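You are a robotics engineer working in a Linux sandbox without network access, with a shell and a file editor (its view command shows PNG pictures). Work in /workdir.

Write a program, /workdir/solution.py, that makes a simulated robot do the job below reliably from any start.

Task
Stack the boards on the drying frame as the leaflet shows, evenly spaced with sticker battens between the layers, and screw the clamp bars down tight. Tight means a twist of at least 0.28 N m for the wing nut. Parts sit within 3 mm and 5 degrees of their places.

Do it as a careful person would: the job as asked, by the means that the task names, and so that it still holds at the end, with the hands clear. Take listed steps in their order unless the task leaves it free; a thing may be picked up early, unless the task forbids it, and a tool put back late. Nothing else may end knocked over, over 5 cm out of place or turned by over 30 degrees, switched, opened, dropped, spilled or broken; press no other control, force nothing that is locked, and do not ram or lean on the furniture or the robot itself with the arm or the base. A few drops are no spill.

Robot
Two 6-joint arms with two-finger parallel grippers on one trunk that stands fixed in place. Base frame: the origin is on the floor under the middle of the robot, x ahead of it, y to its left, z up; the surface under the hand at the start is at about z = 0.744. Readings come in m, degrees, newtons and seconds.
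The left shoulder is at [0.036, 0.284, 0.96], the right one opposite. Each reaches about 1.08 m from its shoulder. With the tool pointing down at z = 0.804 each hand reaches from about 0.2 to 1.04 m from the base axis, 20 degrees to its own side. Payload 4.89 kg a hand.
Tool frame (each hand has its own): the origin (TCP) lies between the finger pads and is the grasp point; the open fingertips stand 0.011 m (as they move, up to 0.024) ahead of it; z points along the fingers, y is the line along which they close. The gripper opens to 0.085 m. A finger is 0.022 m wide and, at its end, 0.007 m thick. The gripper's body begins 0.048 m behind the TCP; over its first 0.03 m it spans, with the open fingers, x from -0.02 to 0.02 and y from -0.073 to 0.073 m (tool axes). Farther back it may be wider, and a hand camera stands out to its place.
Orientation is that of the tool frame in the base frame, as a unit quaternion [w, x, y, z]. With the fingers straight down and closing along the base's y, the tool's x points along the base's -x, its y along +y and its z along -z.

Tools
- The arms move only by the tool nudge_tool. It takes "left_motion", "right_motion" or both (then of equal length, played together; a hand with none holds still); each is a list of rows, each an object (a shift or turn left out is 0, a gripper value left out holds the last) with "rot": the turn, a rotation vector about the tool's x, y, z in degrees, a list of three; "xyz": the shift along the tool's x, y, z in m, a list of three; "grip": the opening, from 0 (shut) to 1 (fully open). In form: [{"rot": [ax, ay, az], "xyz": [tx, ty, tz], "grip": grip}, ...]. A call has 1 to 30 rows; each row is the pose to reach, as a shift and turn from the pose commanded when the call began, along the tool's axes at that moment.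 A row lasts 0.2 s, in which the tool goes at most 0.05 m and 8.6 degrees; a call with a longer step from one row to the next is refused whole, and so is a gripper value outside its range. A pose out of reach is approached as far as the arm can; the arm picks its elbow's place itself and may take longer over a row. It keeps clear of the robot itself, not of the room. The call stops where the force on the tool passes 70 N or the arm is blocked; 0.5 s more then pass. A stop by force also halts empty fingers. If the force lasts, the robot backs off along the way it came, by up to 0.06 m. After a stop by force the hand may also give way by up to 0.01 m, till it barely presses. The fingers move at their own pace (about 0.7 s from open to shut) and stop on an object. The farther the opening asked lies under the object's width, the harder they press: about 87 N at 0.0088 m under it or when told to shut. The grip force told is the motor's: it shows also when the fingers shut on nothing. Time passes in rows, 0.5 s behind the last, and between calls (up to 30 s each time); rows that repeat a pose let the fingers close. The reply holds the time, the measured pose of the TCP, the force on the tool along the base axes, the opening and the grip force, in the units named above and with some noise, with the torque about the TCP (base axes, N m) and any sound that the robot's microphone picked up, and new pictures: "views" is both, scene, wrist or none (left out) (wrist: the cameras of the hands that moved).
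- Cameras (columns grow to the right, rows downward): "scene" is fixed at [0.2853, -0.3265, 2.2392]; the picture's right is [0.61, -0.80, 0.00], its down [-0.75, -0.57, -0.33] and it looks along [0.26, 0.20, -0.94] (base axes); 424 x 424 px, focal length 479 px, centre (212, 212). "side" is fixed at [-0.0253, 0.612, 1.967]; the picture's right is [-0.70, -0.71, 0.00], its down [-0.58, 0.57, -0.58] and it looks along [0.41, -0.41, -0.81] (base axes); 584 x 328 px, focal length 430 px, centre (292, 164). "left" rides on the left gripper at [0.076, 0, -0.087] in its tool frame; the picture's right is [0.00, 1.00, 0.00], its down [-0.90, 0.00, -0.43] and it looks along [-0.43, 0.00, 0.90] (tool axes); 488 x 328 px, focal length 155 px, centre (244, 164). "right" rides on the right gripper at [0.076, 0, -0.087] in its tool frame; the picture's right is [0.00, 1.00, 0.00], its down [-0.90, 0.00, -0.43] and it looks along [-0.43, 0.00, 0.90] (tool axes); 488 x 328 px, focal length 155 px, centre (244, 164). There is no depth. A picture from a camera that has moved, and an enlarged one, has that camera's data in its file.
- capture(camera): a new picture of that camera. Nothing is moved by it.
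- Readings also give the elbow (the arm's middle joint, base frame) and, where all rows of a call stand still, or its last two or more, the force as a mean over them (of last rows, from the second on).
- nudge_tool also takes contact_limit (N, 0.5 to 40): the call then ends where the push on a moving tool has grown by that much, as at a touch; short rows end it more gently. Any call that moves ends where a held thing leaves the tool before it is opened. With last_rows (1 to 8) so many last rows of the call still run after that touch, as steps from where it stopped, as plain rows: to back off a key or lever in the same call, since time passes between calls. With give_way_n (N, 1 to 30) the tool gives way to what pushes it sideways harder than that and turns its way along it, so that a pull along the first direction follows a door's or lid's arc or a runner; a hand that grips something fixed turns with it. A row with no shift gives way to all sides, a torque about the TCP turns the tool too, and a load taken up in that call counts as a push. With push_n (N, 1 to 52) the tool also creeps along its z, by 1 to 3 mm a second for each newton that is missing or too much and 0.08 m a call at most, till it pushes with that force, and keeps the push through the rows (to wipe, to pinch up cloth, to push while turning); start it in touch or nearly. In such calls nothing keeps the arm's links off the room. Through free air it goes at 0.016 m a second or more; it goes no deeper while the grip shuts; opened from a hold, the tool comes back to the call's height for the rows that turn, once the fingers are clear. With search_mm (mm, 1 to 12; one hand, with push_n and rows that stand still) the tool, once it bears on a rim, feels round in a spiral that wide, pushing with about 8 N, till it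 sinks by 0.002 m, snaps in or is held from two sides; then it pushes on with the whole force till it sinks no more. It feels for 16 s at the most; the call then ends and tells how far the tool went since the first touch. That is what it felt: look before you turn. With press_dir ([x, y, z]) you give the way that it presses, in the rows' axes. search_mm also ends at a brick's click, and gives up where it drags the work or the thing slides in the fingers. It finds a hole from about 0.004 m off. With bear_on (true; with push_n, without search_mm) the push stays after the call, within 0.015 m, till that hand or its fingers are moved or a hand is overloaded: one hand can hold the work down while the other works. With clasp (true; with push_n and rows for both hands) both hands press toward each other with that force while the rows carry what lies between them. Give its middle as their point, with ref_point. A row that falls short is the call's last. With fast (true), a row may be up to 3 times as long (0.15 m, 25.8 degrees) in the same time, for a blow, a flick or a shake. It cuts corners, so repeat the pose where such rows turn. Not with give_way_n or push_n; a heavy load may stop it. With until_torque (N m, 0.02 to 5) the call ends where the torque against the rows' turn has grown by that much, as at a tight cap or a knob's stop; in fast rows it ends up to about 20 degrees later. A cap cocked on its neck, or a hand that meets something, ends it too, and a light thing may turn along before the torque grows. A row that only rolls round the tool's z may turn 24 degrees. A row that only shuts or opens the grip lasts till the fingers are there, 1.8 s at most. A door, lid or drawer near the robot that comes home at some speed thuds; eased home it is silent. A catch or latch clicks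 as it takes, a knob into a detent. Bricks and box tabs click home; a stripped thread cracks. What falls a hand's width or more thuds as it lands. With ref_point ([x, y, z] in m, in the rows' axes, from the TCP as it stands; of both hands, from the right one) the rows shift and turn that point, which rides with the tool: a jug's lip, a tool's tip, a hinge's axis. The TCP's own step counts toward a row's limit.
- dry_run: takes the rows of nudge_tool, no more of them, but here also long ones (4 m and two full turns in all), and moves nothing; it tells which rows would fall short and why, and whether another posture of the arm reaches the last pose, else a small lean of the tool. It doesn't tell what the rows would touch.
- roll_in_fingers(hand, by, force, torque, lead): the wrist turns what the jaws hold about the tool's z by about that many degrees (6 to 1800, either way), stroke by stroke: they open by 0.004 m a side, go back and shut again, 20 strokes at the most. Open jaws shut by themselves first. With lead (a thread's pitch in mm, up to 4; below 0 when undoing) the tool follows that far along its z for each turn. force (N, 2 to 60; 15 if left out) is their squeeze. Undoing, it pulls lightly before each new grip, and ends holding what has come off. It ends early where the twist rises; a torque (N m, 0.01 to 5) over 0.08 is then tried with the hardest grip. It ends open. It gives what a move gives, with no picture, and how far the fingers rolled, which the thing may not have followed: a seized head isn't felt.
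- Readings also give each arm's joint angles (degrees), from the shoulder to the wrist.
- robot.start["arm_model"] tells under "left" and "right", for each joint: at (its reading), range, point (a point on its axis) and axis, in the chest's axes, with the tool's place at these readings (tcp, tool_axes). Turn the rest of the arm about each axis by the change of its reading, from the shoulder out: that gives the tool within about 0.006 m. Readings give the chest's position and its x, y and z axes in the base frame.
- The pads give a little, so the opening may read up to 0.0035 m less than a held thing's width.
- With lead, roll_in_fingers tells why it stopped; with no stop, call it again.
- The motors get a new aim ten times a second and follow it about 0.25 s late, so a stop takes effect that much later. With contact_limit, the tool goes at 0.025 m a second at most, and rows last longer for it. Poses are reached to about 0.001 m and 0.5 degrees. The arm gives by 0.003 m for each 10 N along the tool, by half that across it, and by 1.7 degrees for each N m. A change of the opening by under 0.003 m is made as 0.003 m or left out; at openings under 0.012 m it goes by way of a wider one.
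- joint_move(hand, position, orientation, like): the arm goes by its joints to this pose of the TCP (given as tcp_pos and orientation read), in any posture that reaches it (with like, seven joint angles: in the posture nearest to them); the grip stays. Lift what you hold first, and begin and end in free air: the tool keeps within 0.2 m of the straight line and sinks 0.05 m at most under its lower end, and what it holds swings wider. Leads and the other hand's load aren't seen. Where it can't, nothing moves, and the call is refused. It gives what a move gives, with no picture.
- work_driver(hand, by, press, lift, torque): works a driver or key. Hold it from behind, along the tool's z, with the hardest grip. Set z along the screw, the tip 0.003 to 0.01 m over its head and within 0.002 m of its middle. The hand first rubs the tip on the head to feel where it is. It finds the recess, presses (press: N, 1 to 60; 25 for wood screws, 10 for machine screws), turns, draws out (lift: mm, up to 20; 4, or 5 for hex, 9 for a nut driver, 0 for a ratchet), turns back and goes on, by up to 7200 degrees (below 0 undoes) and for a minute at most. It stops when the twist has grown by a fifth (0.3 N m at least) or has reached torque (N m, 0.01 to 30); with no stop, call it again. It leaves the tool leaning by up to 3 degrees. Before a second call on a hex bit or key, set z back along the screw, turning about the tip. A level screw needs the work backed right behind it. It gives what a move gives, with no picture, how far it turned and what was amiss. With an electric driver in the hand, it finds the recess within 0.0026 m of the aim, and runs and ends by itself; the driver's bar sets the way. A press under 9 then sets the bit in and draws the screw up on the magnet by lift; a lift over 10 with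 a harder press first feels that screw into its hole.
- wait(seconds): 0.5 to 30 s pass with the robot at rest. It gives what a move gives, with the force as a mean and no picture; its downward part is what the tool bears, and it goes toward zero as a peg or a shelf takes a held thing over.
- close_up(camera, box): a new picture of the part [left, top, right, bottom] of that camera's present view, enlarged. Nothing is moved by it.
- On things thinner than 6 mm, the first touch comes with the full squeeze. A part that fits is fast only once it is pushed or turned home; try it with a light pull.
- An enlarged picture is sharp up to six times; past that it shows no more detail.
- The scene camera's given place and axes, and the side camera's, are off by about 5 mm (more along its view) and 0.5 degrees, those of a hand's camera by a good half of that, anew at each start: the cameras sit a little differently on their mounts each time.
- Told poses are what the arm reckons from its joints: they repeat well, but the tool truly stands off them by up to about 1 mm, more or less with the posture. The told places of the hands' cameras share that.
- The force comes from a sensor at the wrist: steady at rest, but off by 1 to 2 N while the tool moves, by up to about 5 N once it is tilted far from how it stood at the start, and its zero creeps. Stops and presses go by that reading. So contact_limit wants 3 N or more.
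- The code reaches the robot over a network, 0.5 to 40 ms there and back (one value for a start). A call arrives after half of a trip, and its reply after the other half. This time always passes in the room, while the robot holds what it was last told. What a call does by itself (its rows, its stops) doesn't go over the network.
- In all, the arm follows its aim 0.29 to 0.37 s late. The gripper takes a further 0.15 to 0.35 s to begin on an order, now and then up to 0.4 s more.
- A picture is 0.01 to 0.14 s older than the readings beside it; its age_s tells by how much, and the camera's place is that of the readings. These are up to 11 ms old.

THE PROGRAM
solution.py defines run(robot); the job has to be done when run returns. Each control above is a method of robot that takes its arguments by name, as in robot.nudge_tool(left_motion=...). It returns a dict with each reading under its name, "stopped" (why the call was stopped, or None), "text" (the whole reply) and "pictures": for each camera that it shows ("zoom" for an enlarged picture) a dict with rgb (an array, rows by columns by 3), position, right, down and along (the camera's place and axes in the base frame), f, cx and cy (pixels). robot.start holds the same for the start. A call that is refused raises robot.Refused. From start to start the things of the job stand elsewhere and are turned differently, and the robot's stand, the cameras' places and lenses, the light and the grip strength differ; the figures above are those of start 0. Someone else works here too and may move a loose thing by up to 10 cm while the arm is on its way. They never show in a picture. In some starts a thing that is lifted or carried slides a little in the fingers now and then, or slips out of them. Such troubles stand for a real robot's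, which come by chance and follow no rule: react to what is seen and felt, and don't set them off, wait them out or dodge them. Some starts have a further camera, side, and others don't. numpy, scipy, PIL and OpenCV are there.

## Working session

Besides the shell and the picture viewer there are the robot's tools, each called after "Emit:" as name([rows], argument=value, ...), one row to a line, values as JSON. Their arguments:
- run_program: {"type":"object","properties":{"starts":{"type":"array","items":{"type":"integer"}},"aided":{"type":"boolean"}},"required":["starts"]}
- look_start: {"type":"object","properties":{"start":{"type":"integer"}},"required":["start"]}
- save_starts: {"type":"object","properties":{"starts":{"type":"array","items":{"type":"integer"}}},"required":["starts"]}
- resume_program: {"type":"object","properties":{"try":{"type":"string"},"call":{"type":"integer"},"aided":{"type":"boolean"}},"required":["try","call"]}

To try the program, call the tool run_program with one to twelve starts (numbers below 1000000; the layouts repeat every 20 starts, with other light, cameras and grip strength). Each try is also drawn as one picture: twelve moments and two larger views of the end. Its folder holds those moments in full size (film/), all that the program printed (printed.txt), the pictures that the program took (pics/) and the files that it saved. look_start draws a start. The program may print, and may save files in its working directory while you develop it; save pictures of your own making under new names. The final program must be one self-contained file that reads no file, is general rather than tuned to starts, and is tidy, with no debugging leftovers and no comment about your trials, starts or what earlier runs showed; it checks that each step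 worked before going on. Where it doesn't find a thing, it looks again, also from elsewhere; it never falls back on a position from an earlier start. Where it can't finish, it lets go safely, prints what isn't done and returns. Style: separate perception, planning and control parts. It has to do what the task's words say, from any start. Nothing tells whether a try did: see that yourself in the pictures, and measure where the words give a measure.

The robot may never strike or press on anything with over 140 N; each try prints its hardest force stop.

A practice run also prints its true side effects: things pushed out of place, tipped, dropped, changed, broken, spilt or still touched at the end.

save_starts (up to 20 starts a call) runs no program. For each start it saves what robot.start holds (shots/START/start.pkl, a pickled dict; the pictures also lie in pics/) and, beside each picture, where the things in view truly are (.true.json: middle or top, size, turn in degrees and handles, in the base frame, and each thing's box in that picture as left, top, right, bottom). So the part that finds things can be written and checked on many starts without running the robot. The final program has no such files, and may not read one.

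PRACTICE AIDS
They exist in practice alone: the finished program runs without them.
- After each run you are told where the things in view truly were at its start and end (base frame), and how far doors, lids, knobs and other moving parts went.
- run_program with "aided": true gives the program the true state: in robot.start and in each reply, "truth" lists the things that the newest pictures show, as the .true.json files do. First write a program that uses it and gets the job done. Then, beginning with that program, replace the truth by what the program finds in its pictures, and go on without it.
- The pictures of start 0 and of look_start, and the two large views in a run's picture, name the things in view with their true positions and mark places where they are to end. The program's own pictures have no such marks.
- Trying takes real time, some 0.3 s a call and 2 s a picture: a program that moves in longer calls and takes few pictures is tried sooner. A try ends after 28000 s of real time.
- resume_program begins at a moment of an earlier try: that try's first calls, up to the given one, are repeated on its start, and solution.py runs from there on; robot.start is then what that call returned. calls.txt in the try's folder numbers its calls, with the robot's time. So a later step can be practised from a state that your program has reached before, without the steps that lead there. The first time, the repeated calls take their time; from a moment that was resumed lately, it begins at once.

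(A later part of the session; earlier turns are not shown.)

View /workdir/tmp/a.png

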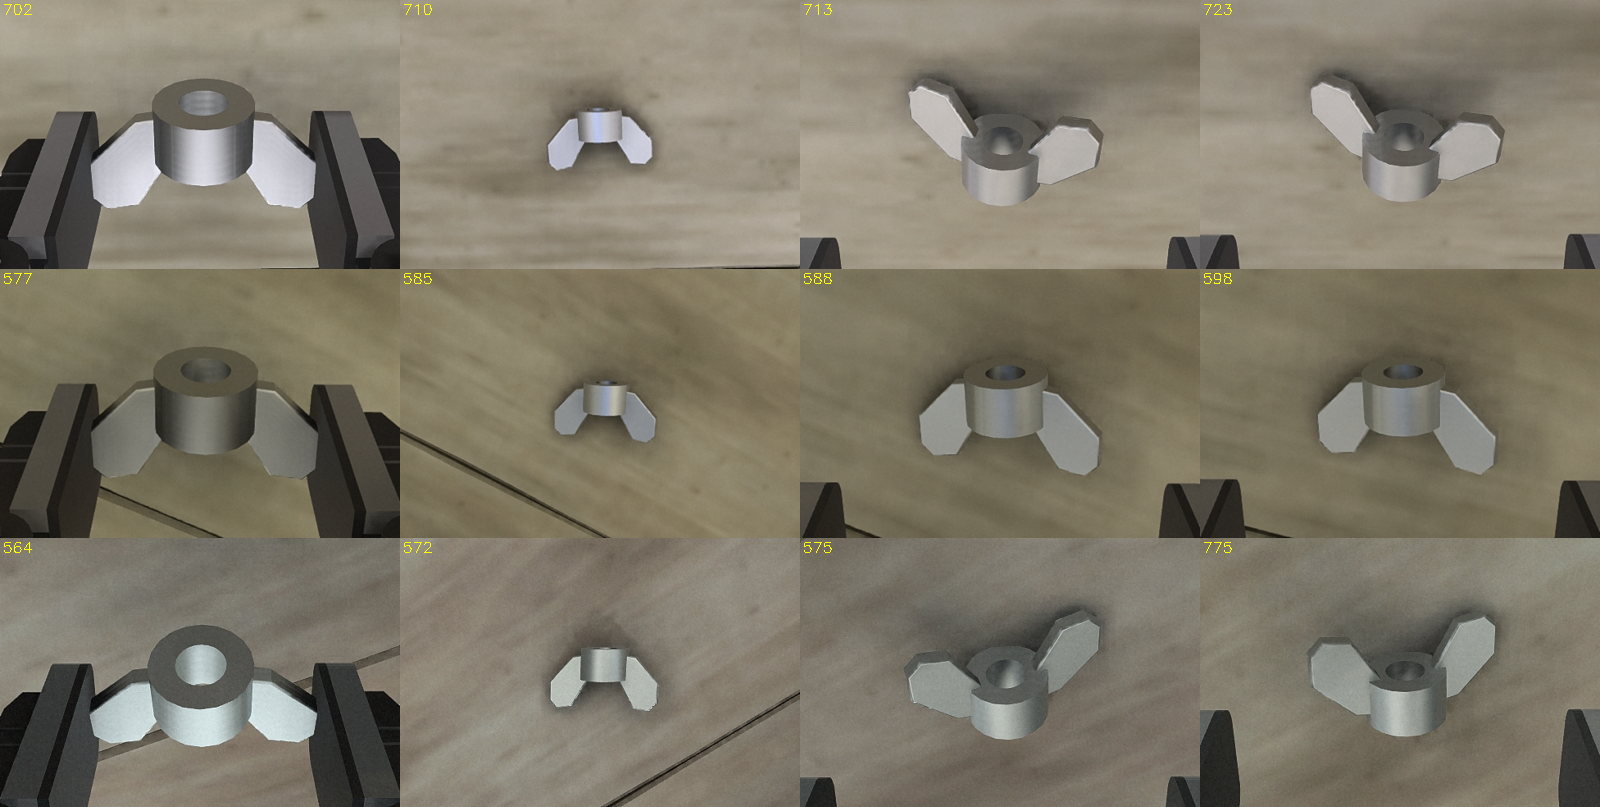

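```bash
cd /workdir; wc -l src/* dev/*; cat dev/build.sh; cat src/a_head.py src/b_geom.py src/c_models.py
```

```text
    16 src/a_head.py
   161 src/b_geom.py
   173 src/c_models.py
   170 src/d_see.py
   276 src/e_find.py
   289 src/f_plan.py
   218 src/g_control.py
   224 src/h_scout.py
   261 src/i_job.py
    61 dev/base0.py
    32 dev/base1.py
     2 dev/build.sh
     9 dev/calls.py
    34 dev/col.py
    40 dev/debug.py
    18 dev/e1.py
    22 dev/e2.py
    31 dev/e3.py
    29 dev/e4.py
    30 dev/e5.py
    26 dev/e6.py
    15 dev/e7.py
     4 dev/ed.py
    24 dev/m1.py
     5 dev/m2.py
    30 dev/m3.py
    35 dev/m4.py
    17 dev/m5.py
    81 dev/meas.py
    14 dev/mont.py
    39 dev/off.py
    14 dev/pic.py
    24 dev/r1.py
    22 dev/r2.py
    35 dev/r3.py
    42 dev/replay.py
    18 dev/resume.py
    13 dev/t1.py
    24 dev/t2.py
    20 dev/t2b.py
     8 dev/t3.py
    15 dev/t4.py
    17 dev/t5.py
    18 dev/t6.py
    25 dev/t7.py
  2681 total
#!/bin/bash
cd /workdir; cat src/*.py dev/debug.py $1 > solution.py; python3 -c "import solution"
"""Build the drying stack: boards, sticker battens, clamp bars and wing nuts.

The file has five parts: geometry and models, perception, planning, control, and the job itself.
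Lengths are in metres and angles in degrees; a pose is a 4 x 4 matrix.
"""
import copy
import itertools
from dataclasses import dataclass
from functools import lru_cache

import cv2
import numpy as np
from scipy import ndimage
from scipy.spatial.distance import cdist
from scipy.spatial.transform import Rotation


# ======================================================================================
# Geometry
# ======================================================================================

UP = np.array([0.0, 0.0, 1.0])


def make_pose(position=(0, 0, 0), axes=None):
    pose = np.eye(4)
    pose[:3, 3] = position
    if axes is not None:
        pose[:3, :3] = axes
    return pose


def shift(x=0.0, y=0.0, z=0.0):
    return make_pose((x, y, z))


def turn(x=0.0, y=0.0, z=0.0):
    """The pose that turns by a rotation vector."""
    return make_pose(axes=cv2.Rodrigues(np.radians([x, y, z]))[0])


def step_pose(step):
    """The pose for three shifts and three turns."""
    return shift(*step[:3]) @ turn(*step[3:])


def turn_about(point, rotation):
    return shift(*point) @ turn(*rotation) @ shift(*-point)


def inverse(pose):
    return make_pose(-pose[:3, :3].T @ pose[:3, 3], pose[:3, :3].T)


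def apply(pose, points):
    return np.asarray(points) @ pose[:3, :3].T + pose[:3, 3]


def rotation_vector(pose):
    return np.degrees(Rotation.from_matrix(pose[:3, :3]).as_rotvec())


def heading(vector):
    return np.degrees(np.arctan2(vector[1], vector[0]))


def wrap(angle, period=360.0):
    return (angle + period / 2) % period - period / 2


def unit(vector):
    return vector / np.maximum(np.linalg.norm(vector, axis=-1, keepdims=True), 1e-12)


def angle_between(a, b):
    return np.degrees(np.arccos(np.clip(unit(a) @ unit(b), -1, 1)))


def swing_between(a, b):
    """The rotation vector that takes one direction to another."""
    return angle_between(a, b) * unit(np.cross(a, b))


def flat_distance(a, b):
    """The distance of two poses, seen from above."""
    return np.linalg.norm(a[:2, 3] - b[:2, 3])


def circle(radius, centre=(0, 0), count=24):
    angles = np.arange(count) * 2 * np.pi / count
    return np.c_[np.cos(angles), np.sin(angles)] * radius + centre


class Prism:
    """A convex outline (anticlockwise), drawn out along z and then posed."""

    def __init__(self, outline, bottom, top, pose=np.eye(4), round_wall=False):
        outline = np.asarray(outline, float)
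        count = len(outline)
        low = apply(pose, np.c_[outline, np.full(count, bottom)])
        high = apply(pose, np.c_[outline, np.full(count, top)])
        axis = pose[:3, 2]
        walls = unit(np.cross(np.roll(low, -1, 0) - low, axis))
        self.corners = np.vstack([low, high])
        self.normals = np.vstack([walls, -axis, axis])
        self.offsets = np.r_[(walls * low).sum(1), -axis @ low[0], axis @ high[0]]
        self.edges = []  # start, end, the normals of both faces, seen only as an outline
        for i in range(count):
            after = (i + 1) % count
            self.edges += [(low[i], low[after], walls[i], -axis, False),
                           (high[i], high[after], walls[i], axis, False),
                           (low[i], high[i], walls[i - 1], walls[i], round_wall)]

    def clearance(self, points):
        """A lower bound for each point's distance; negative inside."""
        return (points @ self.normals.T - self.offsets).max(1)

    def hides(self, points, eye, margin):
        """Which points have the prism, grown by the margin, between them and the eye."""
        outside = points @ self.normals.T - self.offsets - margin
        slope = (eye - points) @ self.normals.T
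        slope = np.where(np.abs(slope) < 1e-12, 1e-12, slope)
        crossing = -outside / slope
        enter = np.where(slope < 0, crossing, 0).max(1)
        leave = np.where(slope > 0, crossing, 1).min(1)
        return enter < leave


def block(x, y, z, pose=np.eye(4)):
    """A box, from its three (low, high) spans."""
    return Prism([(x[0], y[0]), (x[1], y[0]), (x[1], y[1]), (x[0], y[1])], *z, pose)


def cylinder(radius, z, centre=(0, 0), pose=np.eye(4), count=24):
    return Prism(circle(radius, centre, count), *z, pose, round_wall=True)


def span(size, middle=0.0):
    return middle - size / 2, middle + size / 2


def hole_rim(radius, centre, z, normal):
    """The edges of a round hole in a level face."""
    ring = np.c_[circle(radius, centre), np.full(24, z)]
    return [(a, b, normal, normal, False) for a, b in zip(ring, np.roll(ring, -1, 0))]


class Shape:
    """A rigid thing made of prisms, with points spread along its edges."""

    def __init__(self, prisms, rims=(), spacing=0.005):
        self.prisms = prisms
        self.corners = np.vstack([prism.corners for prism in prisms])
        rows = []
        for start, end, face_a, face_b, outline in itertools.chain(rims, *(p.edges for p in prisms)):
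            length = np.linalg.norm(end - start)
            count = int(max(1, length / spacing, min(16, 2.5 * length / spacing)))
            for share in (np.arange(count) + 0.5) / count:
                rows.append(np.r_[start + share * (end - start), (end - start) / length, face_a, face_b, outline])
        rows = np.array(rows)
        self.points, self.tangents, self.face_a, self.face_b = np.split(rows[:, :12], 4, axis=1)
        self.outline_only = rows[:, 12] > 0

    def clearance(self, points):
        return np.min([prism.clearance(points) for prism in self.prisms], axis=0)

    def hides(self, points, eye, margin):
        return np.any([prism.hides(points, eye, margin) for prism in self.prisms], axis=0)

    def edges_seen_from(self, eye):
        """The indices of the edge points that show from a place in the shape's own frame."""
        rays = unit(eye - self.points)
        facing_a, facing_b = (rays * self.face_a).sum(1), (rays * self.face_b).sum(1)
        plain = np.maximum(facing_a, facing_b) > 0.3  # the edges of a face that is only grazed run together
        index = np.flatnonzero(np.where(self.outline_only, facing_a * facing_b < 0, plain))
        return index[~self.hides(self.points[index], eye, -1e-4)]



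# ======================================================================================
# Models
# ======================================================================================

ROD_X, ROD_Y, ROD_TOP = 0.110, 0.105, 0.160  # in the frame's axes: x along the boards, z from the table
RODS = [(x, y) for x in (-ROD_X, ROD_X) for y in (-ROD_Y, ROD_Y)]
STRIP_Y, STRIP_WIDTH, STRIP_TOP = 0.080, 0.040, 0.010
BEARER_TOP = 0.046
BOARD_PITCH = 0.062
BOSS_RADIUS, BOSS_HEIGHT = 0.009, 0.011
WING = np.array([(7.3, 2.5), (11, 2.5), (20.9, 11.8), (20.9, 18.9), (18.1, 21.7), (12.1, 20.8), (6.1, 11)]) / 1000
THREAD_PITCH = 0.00125
FULL_GAP = 0.085
ROUGH_TABLE_HEIGHT = 0.744


@dataclass(frozen=True, eq=False)
class Kind:
    """A sort of part. Its origin is the middle of its underside; its length runs along x, its width along y."""
    name: str
    length: float
    width: float
    height: float
    shape: Shape
    wood: str = ""


@dataclass(eq=False)
class Body:
    shape: Shape
    pose: np.ndarray
    kind: Kind = None

    @property
    def position(self):
        return self.pose[:3, 3]

    @property
    def middle(self):
        return apply(self.pose, (0, 0, self.kind.height / 2))

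    @property
    def corners(self):
        return apply(self.pose, self.shape.corners)

    @property
    def points(self):
        return apply(self.pose, self.shape.points)

    def carried_by(self, pose):
        """This body, given in the axes of something that has that pose."""
        return self.at(pose @ self.pose)

    def at(self, pose):
        return Body(self.shape, pose, self.kind)

    def clearance(self, points):
        return self.shape.clearance(apply(inverse(self.pose), points))

    def hides(self, points, eye, margin):
        back = inverse(self.pose)
        return self.shape.hides(apply(back, points), apply(back, eye), margin)


def part(kind, pose):
    return Body(kind.shape, pose, kind)


def timber_kind(name, wood, length, width, height, holes=()):
    rims = [edge for x in holes for edge in hole_rim(0.005, (x, 0), height, UP)]
    return Kind(name, length, width, height, Shape([block(span(length), span(width), (0, height))], rims), wood)


def nut_kind():
    wings = [Prism(WING, -0.0016, 0.0016, turn(z=side) @ turn(x=90)) for side in (-90, 90)]
    rims = hole_rim(0.0042, (0, 0), BOSS_HEIGHT, UP) + hole_rim(0.0042, (0, 0), 0, -UP)
    shape = Shape([cylinder(BOSS_RADIUS, (0, BOSS_HEIGHT))] + wings, rims, spacing=0.004)
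    return Kind("wing nut", 2 * BOSS_RADIUS, 2 * WING[:, 0].max(), WING[:, 1].max(), shape)


def frame_shape():
    prisms = [block(span(0.30), span(STRIP_WIDTH, y), (0, STRIP_TOP)) for y in (-STRIP_Y, STRIP_Y)]
    prisms += [block(span(0.04, x), span(0.25), (STRIP_TOP, BEARER_TOP)) for x in (-ROD_X, ROD_X)]
    for rod in RODS:
        prisms += [cylinder(0.004, (BEARER_TOP, ROD_TOP - 0.002), rod, count=12),
                   cylinder(0.003, (ROD_TOP - 0.002, ROD_TOP), rod, count=12)]
    return Shape(prisms)


def fingertip(gap):
    """How far the fingertips stand ahead of the TCP at an opening."""
    return np.sqrt(0.0572 ** 2 - (gap / 2 - 0.005) ** 2) - 0.0327


@lru_cache(maxsize=64)
def jaws_shape(gap):
    tip, pad = fingertip(gap), gap / 2
    finger = [(pad, tip - 0.045), (pad + 0.033, tip - 0.045), (pad + 0.013, tip - 0.005), (pad, tip - 0.005)]
    links = [(0.005, -0.082), (0.069, -0.082), (pad + 0.033, tip - 0.045), (pad, tip - 0.045)]
    prisms = [block(span(0.04), span(0.05), (-0.082, -0.05))]
    for side in (turn(z=-90) @ turn(x=90), turn(z=90) @ turn(x=90)):
        prisms += [block((pad, pad + 0.008), (tip - 0.038, tip), span(0.022), side),
                   Prism(finger, -0.009, 0.009, side), Prism(links, -0.02, 0.02, side)]
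    return Shape(prisms, spacing=0.008)


DARK, ORANGE, PALE = (timber_kind(f"{wood} board", wood, 0.30, 0.042, 0.018) for wood in ("dark", "orange", "pale"))
BATTEN = timber_kind("sticker batten", "pale", 0.25, 0.024, 0.014, holes=(-ROD_Y, ROD_Y))
BAR = timber_kind("clamp bar", "dark", 0.25, 0.032, 0.022, holes=(-ROD_Y, ROD_Y))
BOARDS = (DARK, ORANGE, PALE)
NUT = nut_kind()
FRAME = frame_shape()
ROD_TIP = Shape([cylinder(0.004, (-0.008, -0.0025)), cylinder(0.003, (-0.0001, 0))], spacing=0.002)
HOUSING = Shape([block((-0.054, 0.038), span(0.076), (-0.15, -0.084)),  # the gripper's motor and the hand camera
                 block((0.066, 0.099), span(0.028), (-0.125, -0.085))], spacing=0.008)


def leaflet_slots():
    """The parts in the leaflet's order, posed in the frame's axes."""
    slots, height = [], BEARER_TOP
    for kind in (DARK, BATTEN, ORANGE, BATTEN, PALE, BAR):
        if kind in BOARDS:
            slots += [part(kind, shift(0, y, height)) for y in (0, BOARD_PITCH, -BOARD_PITCH)]
        else:
            slots += [part(kind, shift(x, 0, height) @ turn(z=90)) for x in (-ROD_X, ROD_X)]
        height += kind.height
    return slots + [part(NUT, shift(*rod, height)) for rod in RODS]


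SLOTS = leaflet_slots()


class Bench:
    """What is known of the work: the frame, the part in each filled slot (in the frame's axes), the loose parts."""

    def __init__(self):
        self.frame, self.table = None, ROUGH_TABLE_HEIGHT
        self.filled, self.loose = {}, []
        self.strays = []  # parts that fell or lie out of place, each where it was last seen
        self.outline = None  # round the piece of the table that has been seen to bear things
        self.misses = []  # the tool poses of picks that failed

    @property
    def stack(self):
        return [self.frame] + [body.carried_by(self.frame.pose) for body in self.filled.values()]

    @property
    def open_slots(self):
        return [slot for slot in SLOTS if slot not in self.filled]

    @property
    def ceiling(self):
        return self.table + ROD_TOP + 0.03

    def target(self, slot):
        return slot.carried_by(self.frame.pose)

    def neighbours(self, body):
        return self.stack + [other for other in self.loose
                             if other is not body and flat_distance(other.pose, body.pose) < 0.45]

    def forget(self, body):
        self.loose = [other for other in self.loose if other is not body]
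        self.strays = [other for other in self.strays if other is not body]

    def misses_on(self, body):
        return sum(body.clearance(apply(pose, [(0, 0, 0.015)]))[0] < 0.01 for pose in self.misses)

    def margin_of(self, body):
        """How far a body stays inside the outline."""
        return min(cv2.pointPolygonTest(self.outline, corner[:2].tolist(), True) for corner in body.corners[:8])
```

```bash
cd /workdir; cat src/d_see.py
```

```text
# ======================================================================================
# Perception: fitting models to the edges in pictures
# ======================================================================================

class View:
    """A picture with its camera's pose, and the bodies that screen parts of it."""

    def __init__(self, picture, correction=np.eye(4), screens=()):
        self.image = cv2.GaussianBlur(picture["rgb"].astype(np.float32), (0, 0), 0.8)
        left, _, right = np.linalg.svd(np.c_[picture["right"], picture["down"], picture["along"]])
        self.pose = make_pose(picture["position"], left @ right) @ correction
        self.focal = picture["f"]
        self.centre = np.array([picture["cx"], picture["cy"]]) - 0.5
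        self.size = np.array(self.image.shape[1::-1])
        self.screens = list(screens)

    @property
    def eye(self):
        return self.pose[:3, 3]

    def project(self, points):
        seen = apply(inverse(self.pose), points)
        return seen[:, :2] / np.maximum(seen[:, 2:], 1e-3) * self.focal + self.centre

    def shows(self, points, others=()):
        pixels = self.project(points)
        shown = ((pixels > 3) & (pixels < self.size - 4)).all(1)
        for body, margin in [(screen, 0.003) for screen in self.screens] + [(other, -0.0007) for other in others]:
            shown[shown] = ~body.hides(points[shown], self.eye, margin)
        return shown

    def sample(self, pixels):
        """The colours at a two-dimensional array of pixels."""
        pixels = np.clip(pixels, -1, self.size).astype(np.float32)
        return cv2.remap(self.image, pixels, None, cv2.INTER_CUBIC, borderMode=cv2.BORDER_REPLICATE)

    def corrected(self, correction):
        view = copy.copy(self)
        view.pose = self.pose @ correction
        return view


class EdgeTrace:
    """The picture's contrast across a body's visible edges, and how the edges move with the unknowns.

    The twelve unknowns are a step of the body and a step of the camera, each in units of its freedom.
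    """
    STEP = 0.5

    def __init__(self, view, body, others, freedom, spread):
        index = body.shape.edges_seen_from(apply(inverse(body.pose), view.eye))
        index = index[view.shows(apply(body.pose, body.shape.points[index]), others)]
        self.count = len(index)
        if not self.count:
            return
        to_camera = inverse(view.pose) @ body.pose
        self.points = body.shape.points[index]
        self.crosswise = np.abs(body.shape.tangents[index, 1]) > 0.9
        seen = apply(to_camera, self.points)
        pixels = view.project(apply(body.pose, self.points))
        along = unit(view.project(apply(body.pose, self.points + 1e-4 * body.shape.tangents[index])) - pixels)
        across = along[:, ::-1] * (-1, 1)
        self.pixels_per_metre = view.focal / seen[:, 2]
        pull = np.c_[across, -(across * seen[:, :2]).sum(1) / seen[:, 2]] * self.pixels_per_metre[:, None]
        own = pull @ to_camera[:3, :3]
        self.slopes = freedom * np.c_[own, np.radians(np.cross(self.points, own)),
                                      -pull, -np.radians(np.cross(seen, pull))]
        self.reach = int(np.clip(2.5 * spread * np.percentile(np.linalg.norm(self.slopes, axis=1), 85), 2, 60))
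        offsets = np.arange(-self.reach - 2, self.reach + 2.1, self.STEP)
        lines = pixels[:, None] + offsets[:, None] * across[:, None]
        colours = np.mean([view.sample(lines + aside * along[:, None]) for aside in (-1.5, 0, 1.5)], axis=0)
        before, after = colours[:, :-4], colours[:, 4:]
        self.contrast = np.linalg.norm(after - before, axis=2) / (np.linalg.norm(after + before, axis=2) / 2 + 40)
        self.offsets = offsets[2:-2]

    def merits(self, steps, slack):
        """How much contrast the edges would lie on after each step; slack is a share of the reach."""
        merit = self.contrast / (self.contrast + 0.1)
        merit = ndimage.gaussian_filter1d(merit, slack * self.reach / self.STEP, axis=1, mode="constant")
        merit[:, [0, -1]] = 0
        columns = np.rint((steps @ self.slopes.T - self.offsets[0]) / self.STEP).astype(int)
        return merit[np.arange(self.count), np.clip(columns, 0, len(self.offsets) - 1)].sum(1)

    def nearest_edges(self):
        """For each point the offset of the likeliest edge in pixels, and its distinctness from 0 to 1."""
        before, here, after = self.contrast[:, :-2], self.contrast[:, 1:-1], self.contrast[:, 2:]
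        offsets = self.offsets[1:-1]
        appeal = np.sqrt(here) * np.exp(-(offsets / self.reach) ** 2) * ((here >= before) & (here > after))
        best = np.arange(self.count), appeal.argmax(1)
        bend = np.minimum(before[best] - 2 * here[best] + after[best], -1e-9)
        between = np.clip((before[best] - after[best]) / (2 * bend), -1, 1)
        distinct = np.clip((here[best] - 0.015) / 0.04, 0, 1) * (appeal[best] > 0)
        return offsets[best[1]] + self.STEP * between, distinct


@dataclass
class Fit:
    body: Body
    correction: np.ndarray
    support: float = 0.0  # the share of the visible edges that the pictures bear out
    end_support: float = 0.0  # the same for the edges that run along the body's width


def fit_edges(views, body, freedom, others=(), camera_freedom=np.zeros(6), search=True):
    """Moves a body, and the camera if that is free, till its edges lie on those in the pictures.

    A freedom holds the likely errors along and about the body's (or the camera's) own axes.
    """
    freedom = np.r_[freedom, camera_freedom]
    total, correction = np.zeros(12), np.eye(4)
    for stage, spread in enumerate((1.0, 0.3, 0.15, 0.05)):
        traces = [EdgeTrace(view.corrected(correction), body, others, freedom, spread) for view in views]
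        traces = [trace for trace in traces if trace.count]
        if sum(trace.count for trace in traces) < 15:
            return Fit(body, correction)
        if stage == 0 and search:
            step = searched_step(traces)
        else:
            step, borne_out = solved_step(traces, total)
        total += step
        body = body.at(body.pose @ step_pose((step * freedom)[:6]))
        correction = correction @ step_pose((step * freedom)[6:])
    ends = borne_out[np.hstack([trace.crosswise for trace in traces])]
    return Fit(body, correction, borne_out.mean(), ends.mean() if len(ends) > 5 else 1.0)


def searched_step(traces):
    scatter = np.random.default_rng(0).normal(size=(2500, 12)) * np.any(traces[0].slopes, axis=0)
    best = scatter[0] = np.zeros(12)
    for spread in (1.0, 0.35, 0.12):
        steps = best + spread * scatter
        merits = sum(trace.merits(steps, 0.06 * spread) for trace in traces)
        best = steps[np.argmax(merits * np.exp(-0.005 * (steps ** 2).sum(1)))]
    return best


def solved_step(traces, total):
    slopes = np.vstack([trace.slopes for trace in traces])
    offsets, distinct = np.hstack([trace.nearest_edges() for trace in traces])
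    leeway = np.hstack([0.5 + 0.0002 * trace.pixels_per_metre for trace in traces])
    reach = np.hstack([np.full(trace.count, trace.reach) for trace in traces])
    step = np.zeros(12)
    for _ in range(8):
        weights = distinct / (1 + ((offsets - slopes @ step) / np.maximum(0.7 * leeway, reach / 5)) ** 2)
        step = np.linalg.solve(slopes.T @ (slopes * weights[:, None]) + np.eye(12),
                               slopes.T @ (weights * offsets) - total)
    return step, distinct * (np.abs(offsets - slopes @ step) < 1.6 * leeway)


def freedom_of(level=0.0, height=0.0, yaw=0.0, tilt=0.0):
    return np.array([level, level, height, tilt, tilt, yaw])


def calibrate_camera(views, frame):
    """The frame's pose and a hand camera's mounting error, from views of the frame from several sides."""
    singles = [fit_edges([view], frame, freedom_of(0.008, 0.007, 1.0)).body for view in views]
    singles = [fit_edges([view], body, freedom_of(0.002, 0.004, 0.5, 0.3)).body for view, body in zip(views, singles)]
    rows = np.vstack([np.c_[np.eye(3), -view.pose[:3, :3]] for view in views] + [0.05 * np.eye(6)[3:]])
    places = np.hstack([body.position for body in singles] + [np.zeros(3)])
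    solution = np.linalg.lstsq(rows, places, rcond=None)[0]
    yaw = heading(np.median([body.pose[:3, 0] for body in singles], axis=0))
    fit = Fit(frame.at(shift(*solution[:3]) @ turn(z=yaw)), shift(*solution[3:]))
    for _ in range(2):
        before = fit.correction
        fit = fit_edges([view.corrected(before) for view in views], fit.body, freedom_of(0.001, 0.002, 0.3),
                        camera_freedom=freedom_of(0.001, 0.002, 0.3, 0.3), search=False)
        fit.correction = before @ fit.correction
    return fit
```

```bash
cd /workdir; cat src/e_find.py
```

```text
# ======================================================================================
# Perception: finding things
# ======================================================================================

WORK_AREA = np.array([(0.12, -0.85), (1.15, 0.85)])


class TopMap:
    """A level plane as pictures show it, seen from straight above, in logarithmic colours."""

    def __init__(self, views, area, height, cell, others=()):
        self.origin, self.height, self.cell = np.array(area[0]), height, cell
        x, y = np.meshgrid(*(np.arange(low, high, cell) for low, high in zip(*area)))
        self.points = np.dstack([x, y, np.full_like(x, height)])
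        total, count = np.zeros(self.points.shape, np.float32), np.zeros(x.shape, np.float32)
        coarse = self.points[1::3, 1::3]
        for view in views:
            shown = view.shows(coarse.reshape(-1, 3), others).reshape(coarse.shape[:2])
            shown = cv2.resize(shown.astype(np.float32), x.shape[::-1]) > 0.9
            total += view.sample(view.project(self.points.reshape(-1, 3)).reshape(*x.shape, 2)) * shown[..., None]
            count += shown
        self.known = count > 0
        self.colours = np.log(np.maximum(total, 0) / np.maximum(count, 1)[..., None] + 8)
        self.table_colour = commonest(self.colours[self.known]) if self.known.any() else np.zeros(3)
        self.colours = ((self.colours - self.table_colour) * self.known[..., None]).astype(np.float32)

    def colour_beside(self, bodies):
        """The colour of the table near these bodies, clear of their shadows."""
        points, colours = self.points[self.known][::7], self.colours[self.known][::7]
        gaps = np.min([body.clearance(points) for body in bodies] + [np.ones(len(points))], axis=0)
        beside = (gaps > 0.015) & (gaps < 0.08)
        return self.table_colour + (commonest(colours[beside]) if beside.any() else 0)

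    def scan(self, feature, score, least, step=2.0):
        """The places where a pattern of boxes scores well, best first, as (score, pose).

        The score gets a function for the feature's mean over a box (x, y, length, width) of the pattern.
        """
        rows, columns = feature.shape
        best, best_yaw = np.full(feature.shape, -np.inf, np.float32), np.zeros(feature.shape)
        for yaw in np.arange(0, 180, step):
            warp = cv2.getRotationMatrix2D((columns / 2, rows / 2), yaw, 1)
            size = (np.abs(warp[:, :2]) @ (columns, rows)).astype(int)
            warp[:, 2] += (size - (columns, rows)) / 2
            scores = score(self.box_means(cv2.warpAffine(feature, warp, tuple(size))))
            scores = cv2.warpAffine(scores, warp, (columns, rows), flags=cv2.WARP_INVERSE_MAP | cv2.INTER_LINEAR)
            best_yaw[scores > best] = yaw
            best = np.maximum(best, scores)
        return [(best[at], shift(*self.points[at]) @ turn(z=best_yaw[at])) for at in self.peaks(best, least, 0.02)]

    def box_means(self, feature):
        rows, columns = feature.shape
        rim = int(0.2 / self.cell)

        @lru_cache(maxsize=None)
        def blurred(*size):
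            means = cv2.blur(feature, tuple(int(side / self.cell / 2) * 2 + 1 for side in size))
            return cv2.copyMakeBorder(means, rim, rim, rim, rim, cv2.BORDER_CONSTANT)

        def mean(x, y, length, width):
            column, row = rim + round(x / self.cell), rim + round(y / self.cell)
            return blurred(length, width)[row:row + rows, column:column + columns]

        return mean

    def peaks(self, scores, least, apart):
        tops = (scores == ndimage.maximum_filter(scores, int(2 * apart / self.cell))) & (scores > least)
        return sorted(zip(*np.nonzero(tops)), key=lambda at: -scores[at])


def commonest(colours):
    """The colour that most of the others lie close to."""
    colours = colours[::max(1, len(colours) // 1500)]
    tints = np.c_[colours[:, 0] - colours[:, 1], colours[:, 1] - colours[:, 2], colours[:, 1] / 6]
    close = cdist(tints, tints) < 0.04
    return colours[close[close.sum(1).argmax()]].mean(0)


def area_round(position, radius):
    return np.array([position[:2] - radius, position[:2] + radius])


def find_frame(views, area, table):
    """Finds the frame by its two green strips."""
    def strips(mean):
        pieces = [mean(x, y, 0.055, 0.03) - np.maximum(mean(x, y - 0.04, 0.055, 0.02), mean(x, y + 0.04, 0.055, 0.02))
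                  for x in (-0.055, 0, 0.055) for y in (-STRIP_Y, STRIP_Y)]
        return (np.min(pieces, axis=0) + np.mean(pieces, axis=0)) / 2

    top = TopMap(views, area, table + STRIP_TOP, 0.004)
    fits = []
    for _, pose in top.scan(top.colours[..., 1] - top.colours[..., 0], strips, 0.08, step=3.0)[:3]:
        fit = fit_edges(views, Body(FRAME, shift(z=-STRIP_TOP) @ pose), freedom_of(0.006, 0.008, 2.0))
        fits.append(fit_edges(views, fit.body, freedom_of(0.003, 0.005, 0.7)))
    return max(fits, key=lambda fit: fit.support, default=None)


def plank_score(kind):
    """Scores a rectangle of the kind's size that is more like wood than what lies all round it."""
    third, core = kind.length / 3 - 0.004, kind.width - 0.008

    def score(mean):
        sides = [mean(x, 0, third, core) - mean(x, side * (kind.width / 2 + 0.007), third, 0.006)
                 for x in (-third, 0, third) for side in (-1, 1)]
        ends = [mean(end * (kind.length / 2 - 0.007), 0, 0.008, core)
                - mean(end * (kind.length / 2 + 0.008), 0, 0.008, core) for end in (-1, 1)]
        sides, ends = (sum(np.log(np.maximum(step, 0.02)) for step in steps) / len(steps) for steps in (sides, ends))
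        return np.exp(0.55 * sides + 0.45 * ends)

    return score


def face_grid(body, grown, height, rows):
    """Points in rows along a piece of timber, whose outline is grown or shrunk first."""
    x, y = np.meshgrid(np.linspace(*span(body.kind.length + 2 * grown), 30),
                       np.linspace(*span(body.kind.width + 2 * grown), rows))
    return apply(body.pose, np.c_[x.ravel(), y.ravel(), np.full(x.size, height)])


def top_face(body):
    return face_grid(body, -0.005, body.kind.height, 3)


def share_shown(views, body, others=()):
    points = face_grid(body, 0.004, body.kind.height, 2)
    return np.any([view.shows(points, others) for view in views], axis=0).mean()


def colours_at(views, points, others=()):
    colours = [view.sample(view.project(points)[None])[0][view.shows(points, others)] for view in views]
    return np.log(np.maximum(np.vstack(colours), 0) + 8)


def overlap(a, b):
    """Whether two parts claim the same room."""
    return (b.clearance(face_grid(a, -0.004, a.kind.height / 2, 3)) < 0).mean() > 0.1


def share_like(colours, colour):
    off = colours - colour
    return np.mean((np.abs(off[:, 0] - off[:, 2]) < 0.15) & (np.abs(off[:, 0]) < 0.2))


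def both_ends_seen(views, body, colour, others=()):
    """Whether the wood's colour is seen to stop just where the body does."""
    def colours_across(x, heights):
        points = [(x, y, z) for y in np.linspace(-0.007, 0.007, 7) for z in heights]
        return colours_at(views, apply(body.pose, points), others)

    for end in (-1, 1):
        inside = colours_across(end * (body.kind.length / 2 - 0.006), [body.kind.height])
        outside = colours_across(end * (body.kind.length / 2 + 0.006), [0, body.kind.height])
        if not (len(inside) and len(outside) and share_like(inside, colour) > 0.6 > share_like(outside, colour)):
            return False
    return True


class Palette:
    """Tells the kinds of timber apart by their size and by their colour beside the table's."""
    TINT = np.array([[1, 1, 1], [0, -1, 0], [-1, 0, 0]])  # red less blue, red less green, red
    SCATTER = np.array([0.09, 0.04, 0.11])
    WOODS = {"dark": (0.35, 0.24, -0.06), "orange": (0.47, 0.20, 0.43), "pale": (0.11, 0.0, 0.44)}

    def __init__(self):
        self.tints = {kind: np.array(self.WOODS[kind.wood]) for kind in BOARDS + (BATTEN, BAR)}

    def oddness(self, kind, colour):
        return np.linalg.norm((colour @ self.TINT - self.tints[kind]) / self.SCATTER)

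    def kind_like(self, kind, colour):
        return min(BOARDS, key=lambda board: self.oddness(board, colour)) if kind in BOARDS else kind

    def learn(self, finds):
        for kind in self.tints:
            colours = [find.colour for find in finds if find.body.kind is kind]
            if len(colours) > 1:
                self.tints[kind] = np.median(colours, axis=0) @ self.TINT


@dataclass
class Find:
    body: Body
    merit: float
    whole: bool = True
    colour: np.ndarray = None


def find_planks(views, area, table, palette, others=()):
    """The pieces of timber that lie on the table, best first."""
    top = TopMap(views, area, table + 0.017, 0.0025, others)
    woodiness = top.colours @ np.float32([1.4, 0, -1])
    finds = []
    for kind in (PALE, BATTEN, BAR):
        for score, pose in top.scan(woodiness, plank_score(kind), 0.14)[:25]:
            guess = part(kind, shift(z=-0.017) @ pose)
            if share_shown(views, guess, others) > 0.6:
                fit = fit_edges(views, guess, (0.003, 0.0015, 0, 0, 0, 0.8), others)
                colours = colours_at(views, top_face(fit.body), others)
                colour = np.median(colours, axis=0)
                if share_like(colours, colour) > 0.8:
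                    merit = score * np.sqrt(fit.support) * share_like(colours, colour) ** 2
                    finds.append(Find(fit.body, merit, both_ends_seen(views, fit.body, colour, others), colour))
    table_colour = top.colour_beside([find.body for find in without_overlaps(finds)])
    for find in finds:
        find.colour = find.colour - table_colour
        find.body = part(palette.kind_like(find.body.kind, find.colour), find.body.pose)
    return without_overlaps([find for find in finds if palette.oddness(find.body.kind, find.colour) < 4.5])


def without_overlaps(finds):
    kept = []
    for find in sorted(finds, key=lambda find: -find.merit):
        if not any(overlap(find.body, other.body) for other in kept):
            kept.append(find)
    return kept


def resting_nut(position, yaw, upright, floor, roll=0.0):
    """A nut on a level floor; one on its side has its wings toward the yaw."""
    pose = shift(*position[:2], floor) @ turn(z=yaw)
    return part(NUT, pose if upright else pose @ shift(z=BOSS_RADIUS) @ turn(y=90) @ turn(z=roll))


def stands_upright(nut):
    return nut.pose[2, 2] > 0.7


def nut_pattern(yaw, upright, cell):
    """The faces of a resting nut that look up, and so mirror the sky."""
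    half = round(0.028 / cell)
    x, y = np.meshgrid(*[np.arange(-3 * half - 1, 3 * half + 2) * cell / 3] * 2)
    ahead, aside, _ = apply(turn(z=-yaw), np.c_[x.ravel(), y.ravel(), np.zeros(x.size)]).T
    if upright:
        radius = np.hypot(ahead, aside)
        bright = (radius > 0.0042) & ((radius < BOSS_RADIUS) | (np.abs(ahead) < 0.0016) & (radius < NUT.width / 2))
    else:
        bright = NUT.shape.clearance(np.c_[np.zeros(x.size), aside, ahead + BOSS_HEIGHT]) < 0
    return cv2.GaussianBlur(bright.reshape(x.shape).astype(np.float32), (0, 0), 0.004 / cell)[1::3, 1::3]


def find_nuts(views, area, floor, others=()):
    """The nuts that rest on a level floor, best first."""
    top = TopMap(views, area, floor + BOSS_HEIGHT, 0.0015, others)
    shine = top.colours @ np.float32([-0.6, 0, 1.2])
    rests = [(yaw, False) for yaw in range(0, 360, 15)] + [(yaw, True) for yaw in range(0, 180, 15)]
    likeness, best_rest = np.zeros(shine.shape, np.float32), np.zeros(shine.shape, int)
    for index, rest in enumerate(rests):
        pattern = nut_pattern(*rest, top.cell)
        near = cv2.dilate(np.float32(pattern > 0.3), np.ones((7, 7)))
        pattern = (pattern - pattern[near > 0].mean()) * near / pattern[near > 0].std()
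        mean, square, match = (cv2.filter2D(image, -1, kernel / near.sum())
                               for image, kernel in ((shine, near), (shine ** 2, near), (shine, pattern)))
        match /= np.sqrt(np.maximum(square - mean ** 2, 0) + 0.08 ** 2)
        best_rest[match > likeness] = index
        likeness = np.maximum(likeness, match)
    finds = []
    for at in top.peaks(likeness, 0.55, 0.016)[:12]:
        yaw, upright = rests[best_rest[at]]
        origin = apply(shift(*top.points[at]) @ turn(z=yaw), (0 if upright else -BOSS_HEIGHT, 0, 0))
        fit = fit_resting_nut(views, resting_nut(origin, yaw, upright, floor), floor, others)
        finds.append(Find(fit.body, likeness[at] * np.sqrt(fit.support)))
    return sorted((find for find in finds if find.merit > 0.52), key=lambda find: -find.merit)


def fit_resting_nut(views, nut, floor, others=()):
    for spread in (1.0, 0.4):
        if stands_upright(nut):
            fit = fit_edges(views, nut, spread * freedom_of(0.001, 0, 15), others)
        else:
            fit = fit_edges(views, nut, spread * np.array([0, 0.001, 0.001, 5, 0, 12]), others)
            fit.body = resting_nut(fit.body.position, heading(fit.body.pose[:3, 2]), False, floor,
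                                   np.degrees(np.arcsin(fit.body.pose[2, 1])))
        nut = fit.body
    return fit
```

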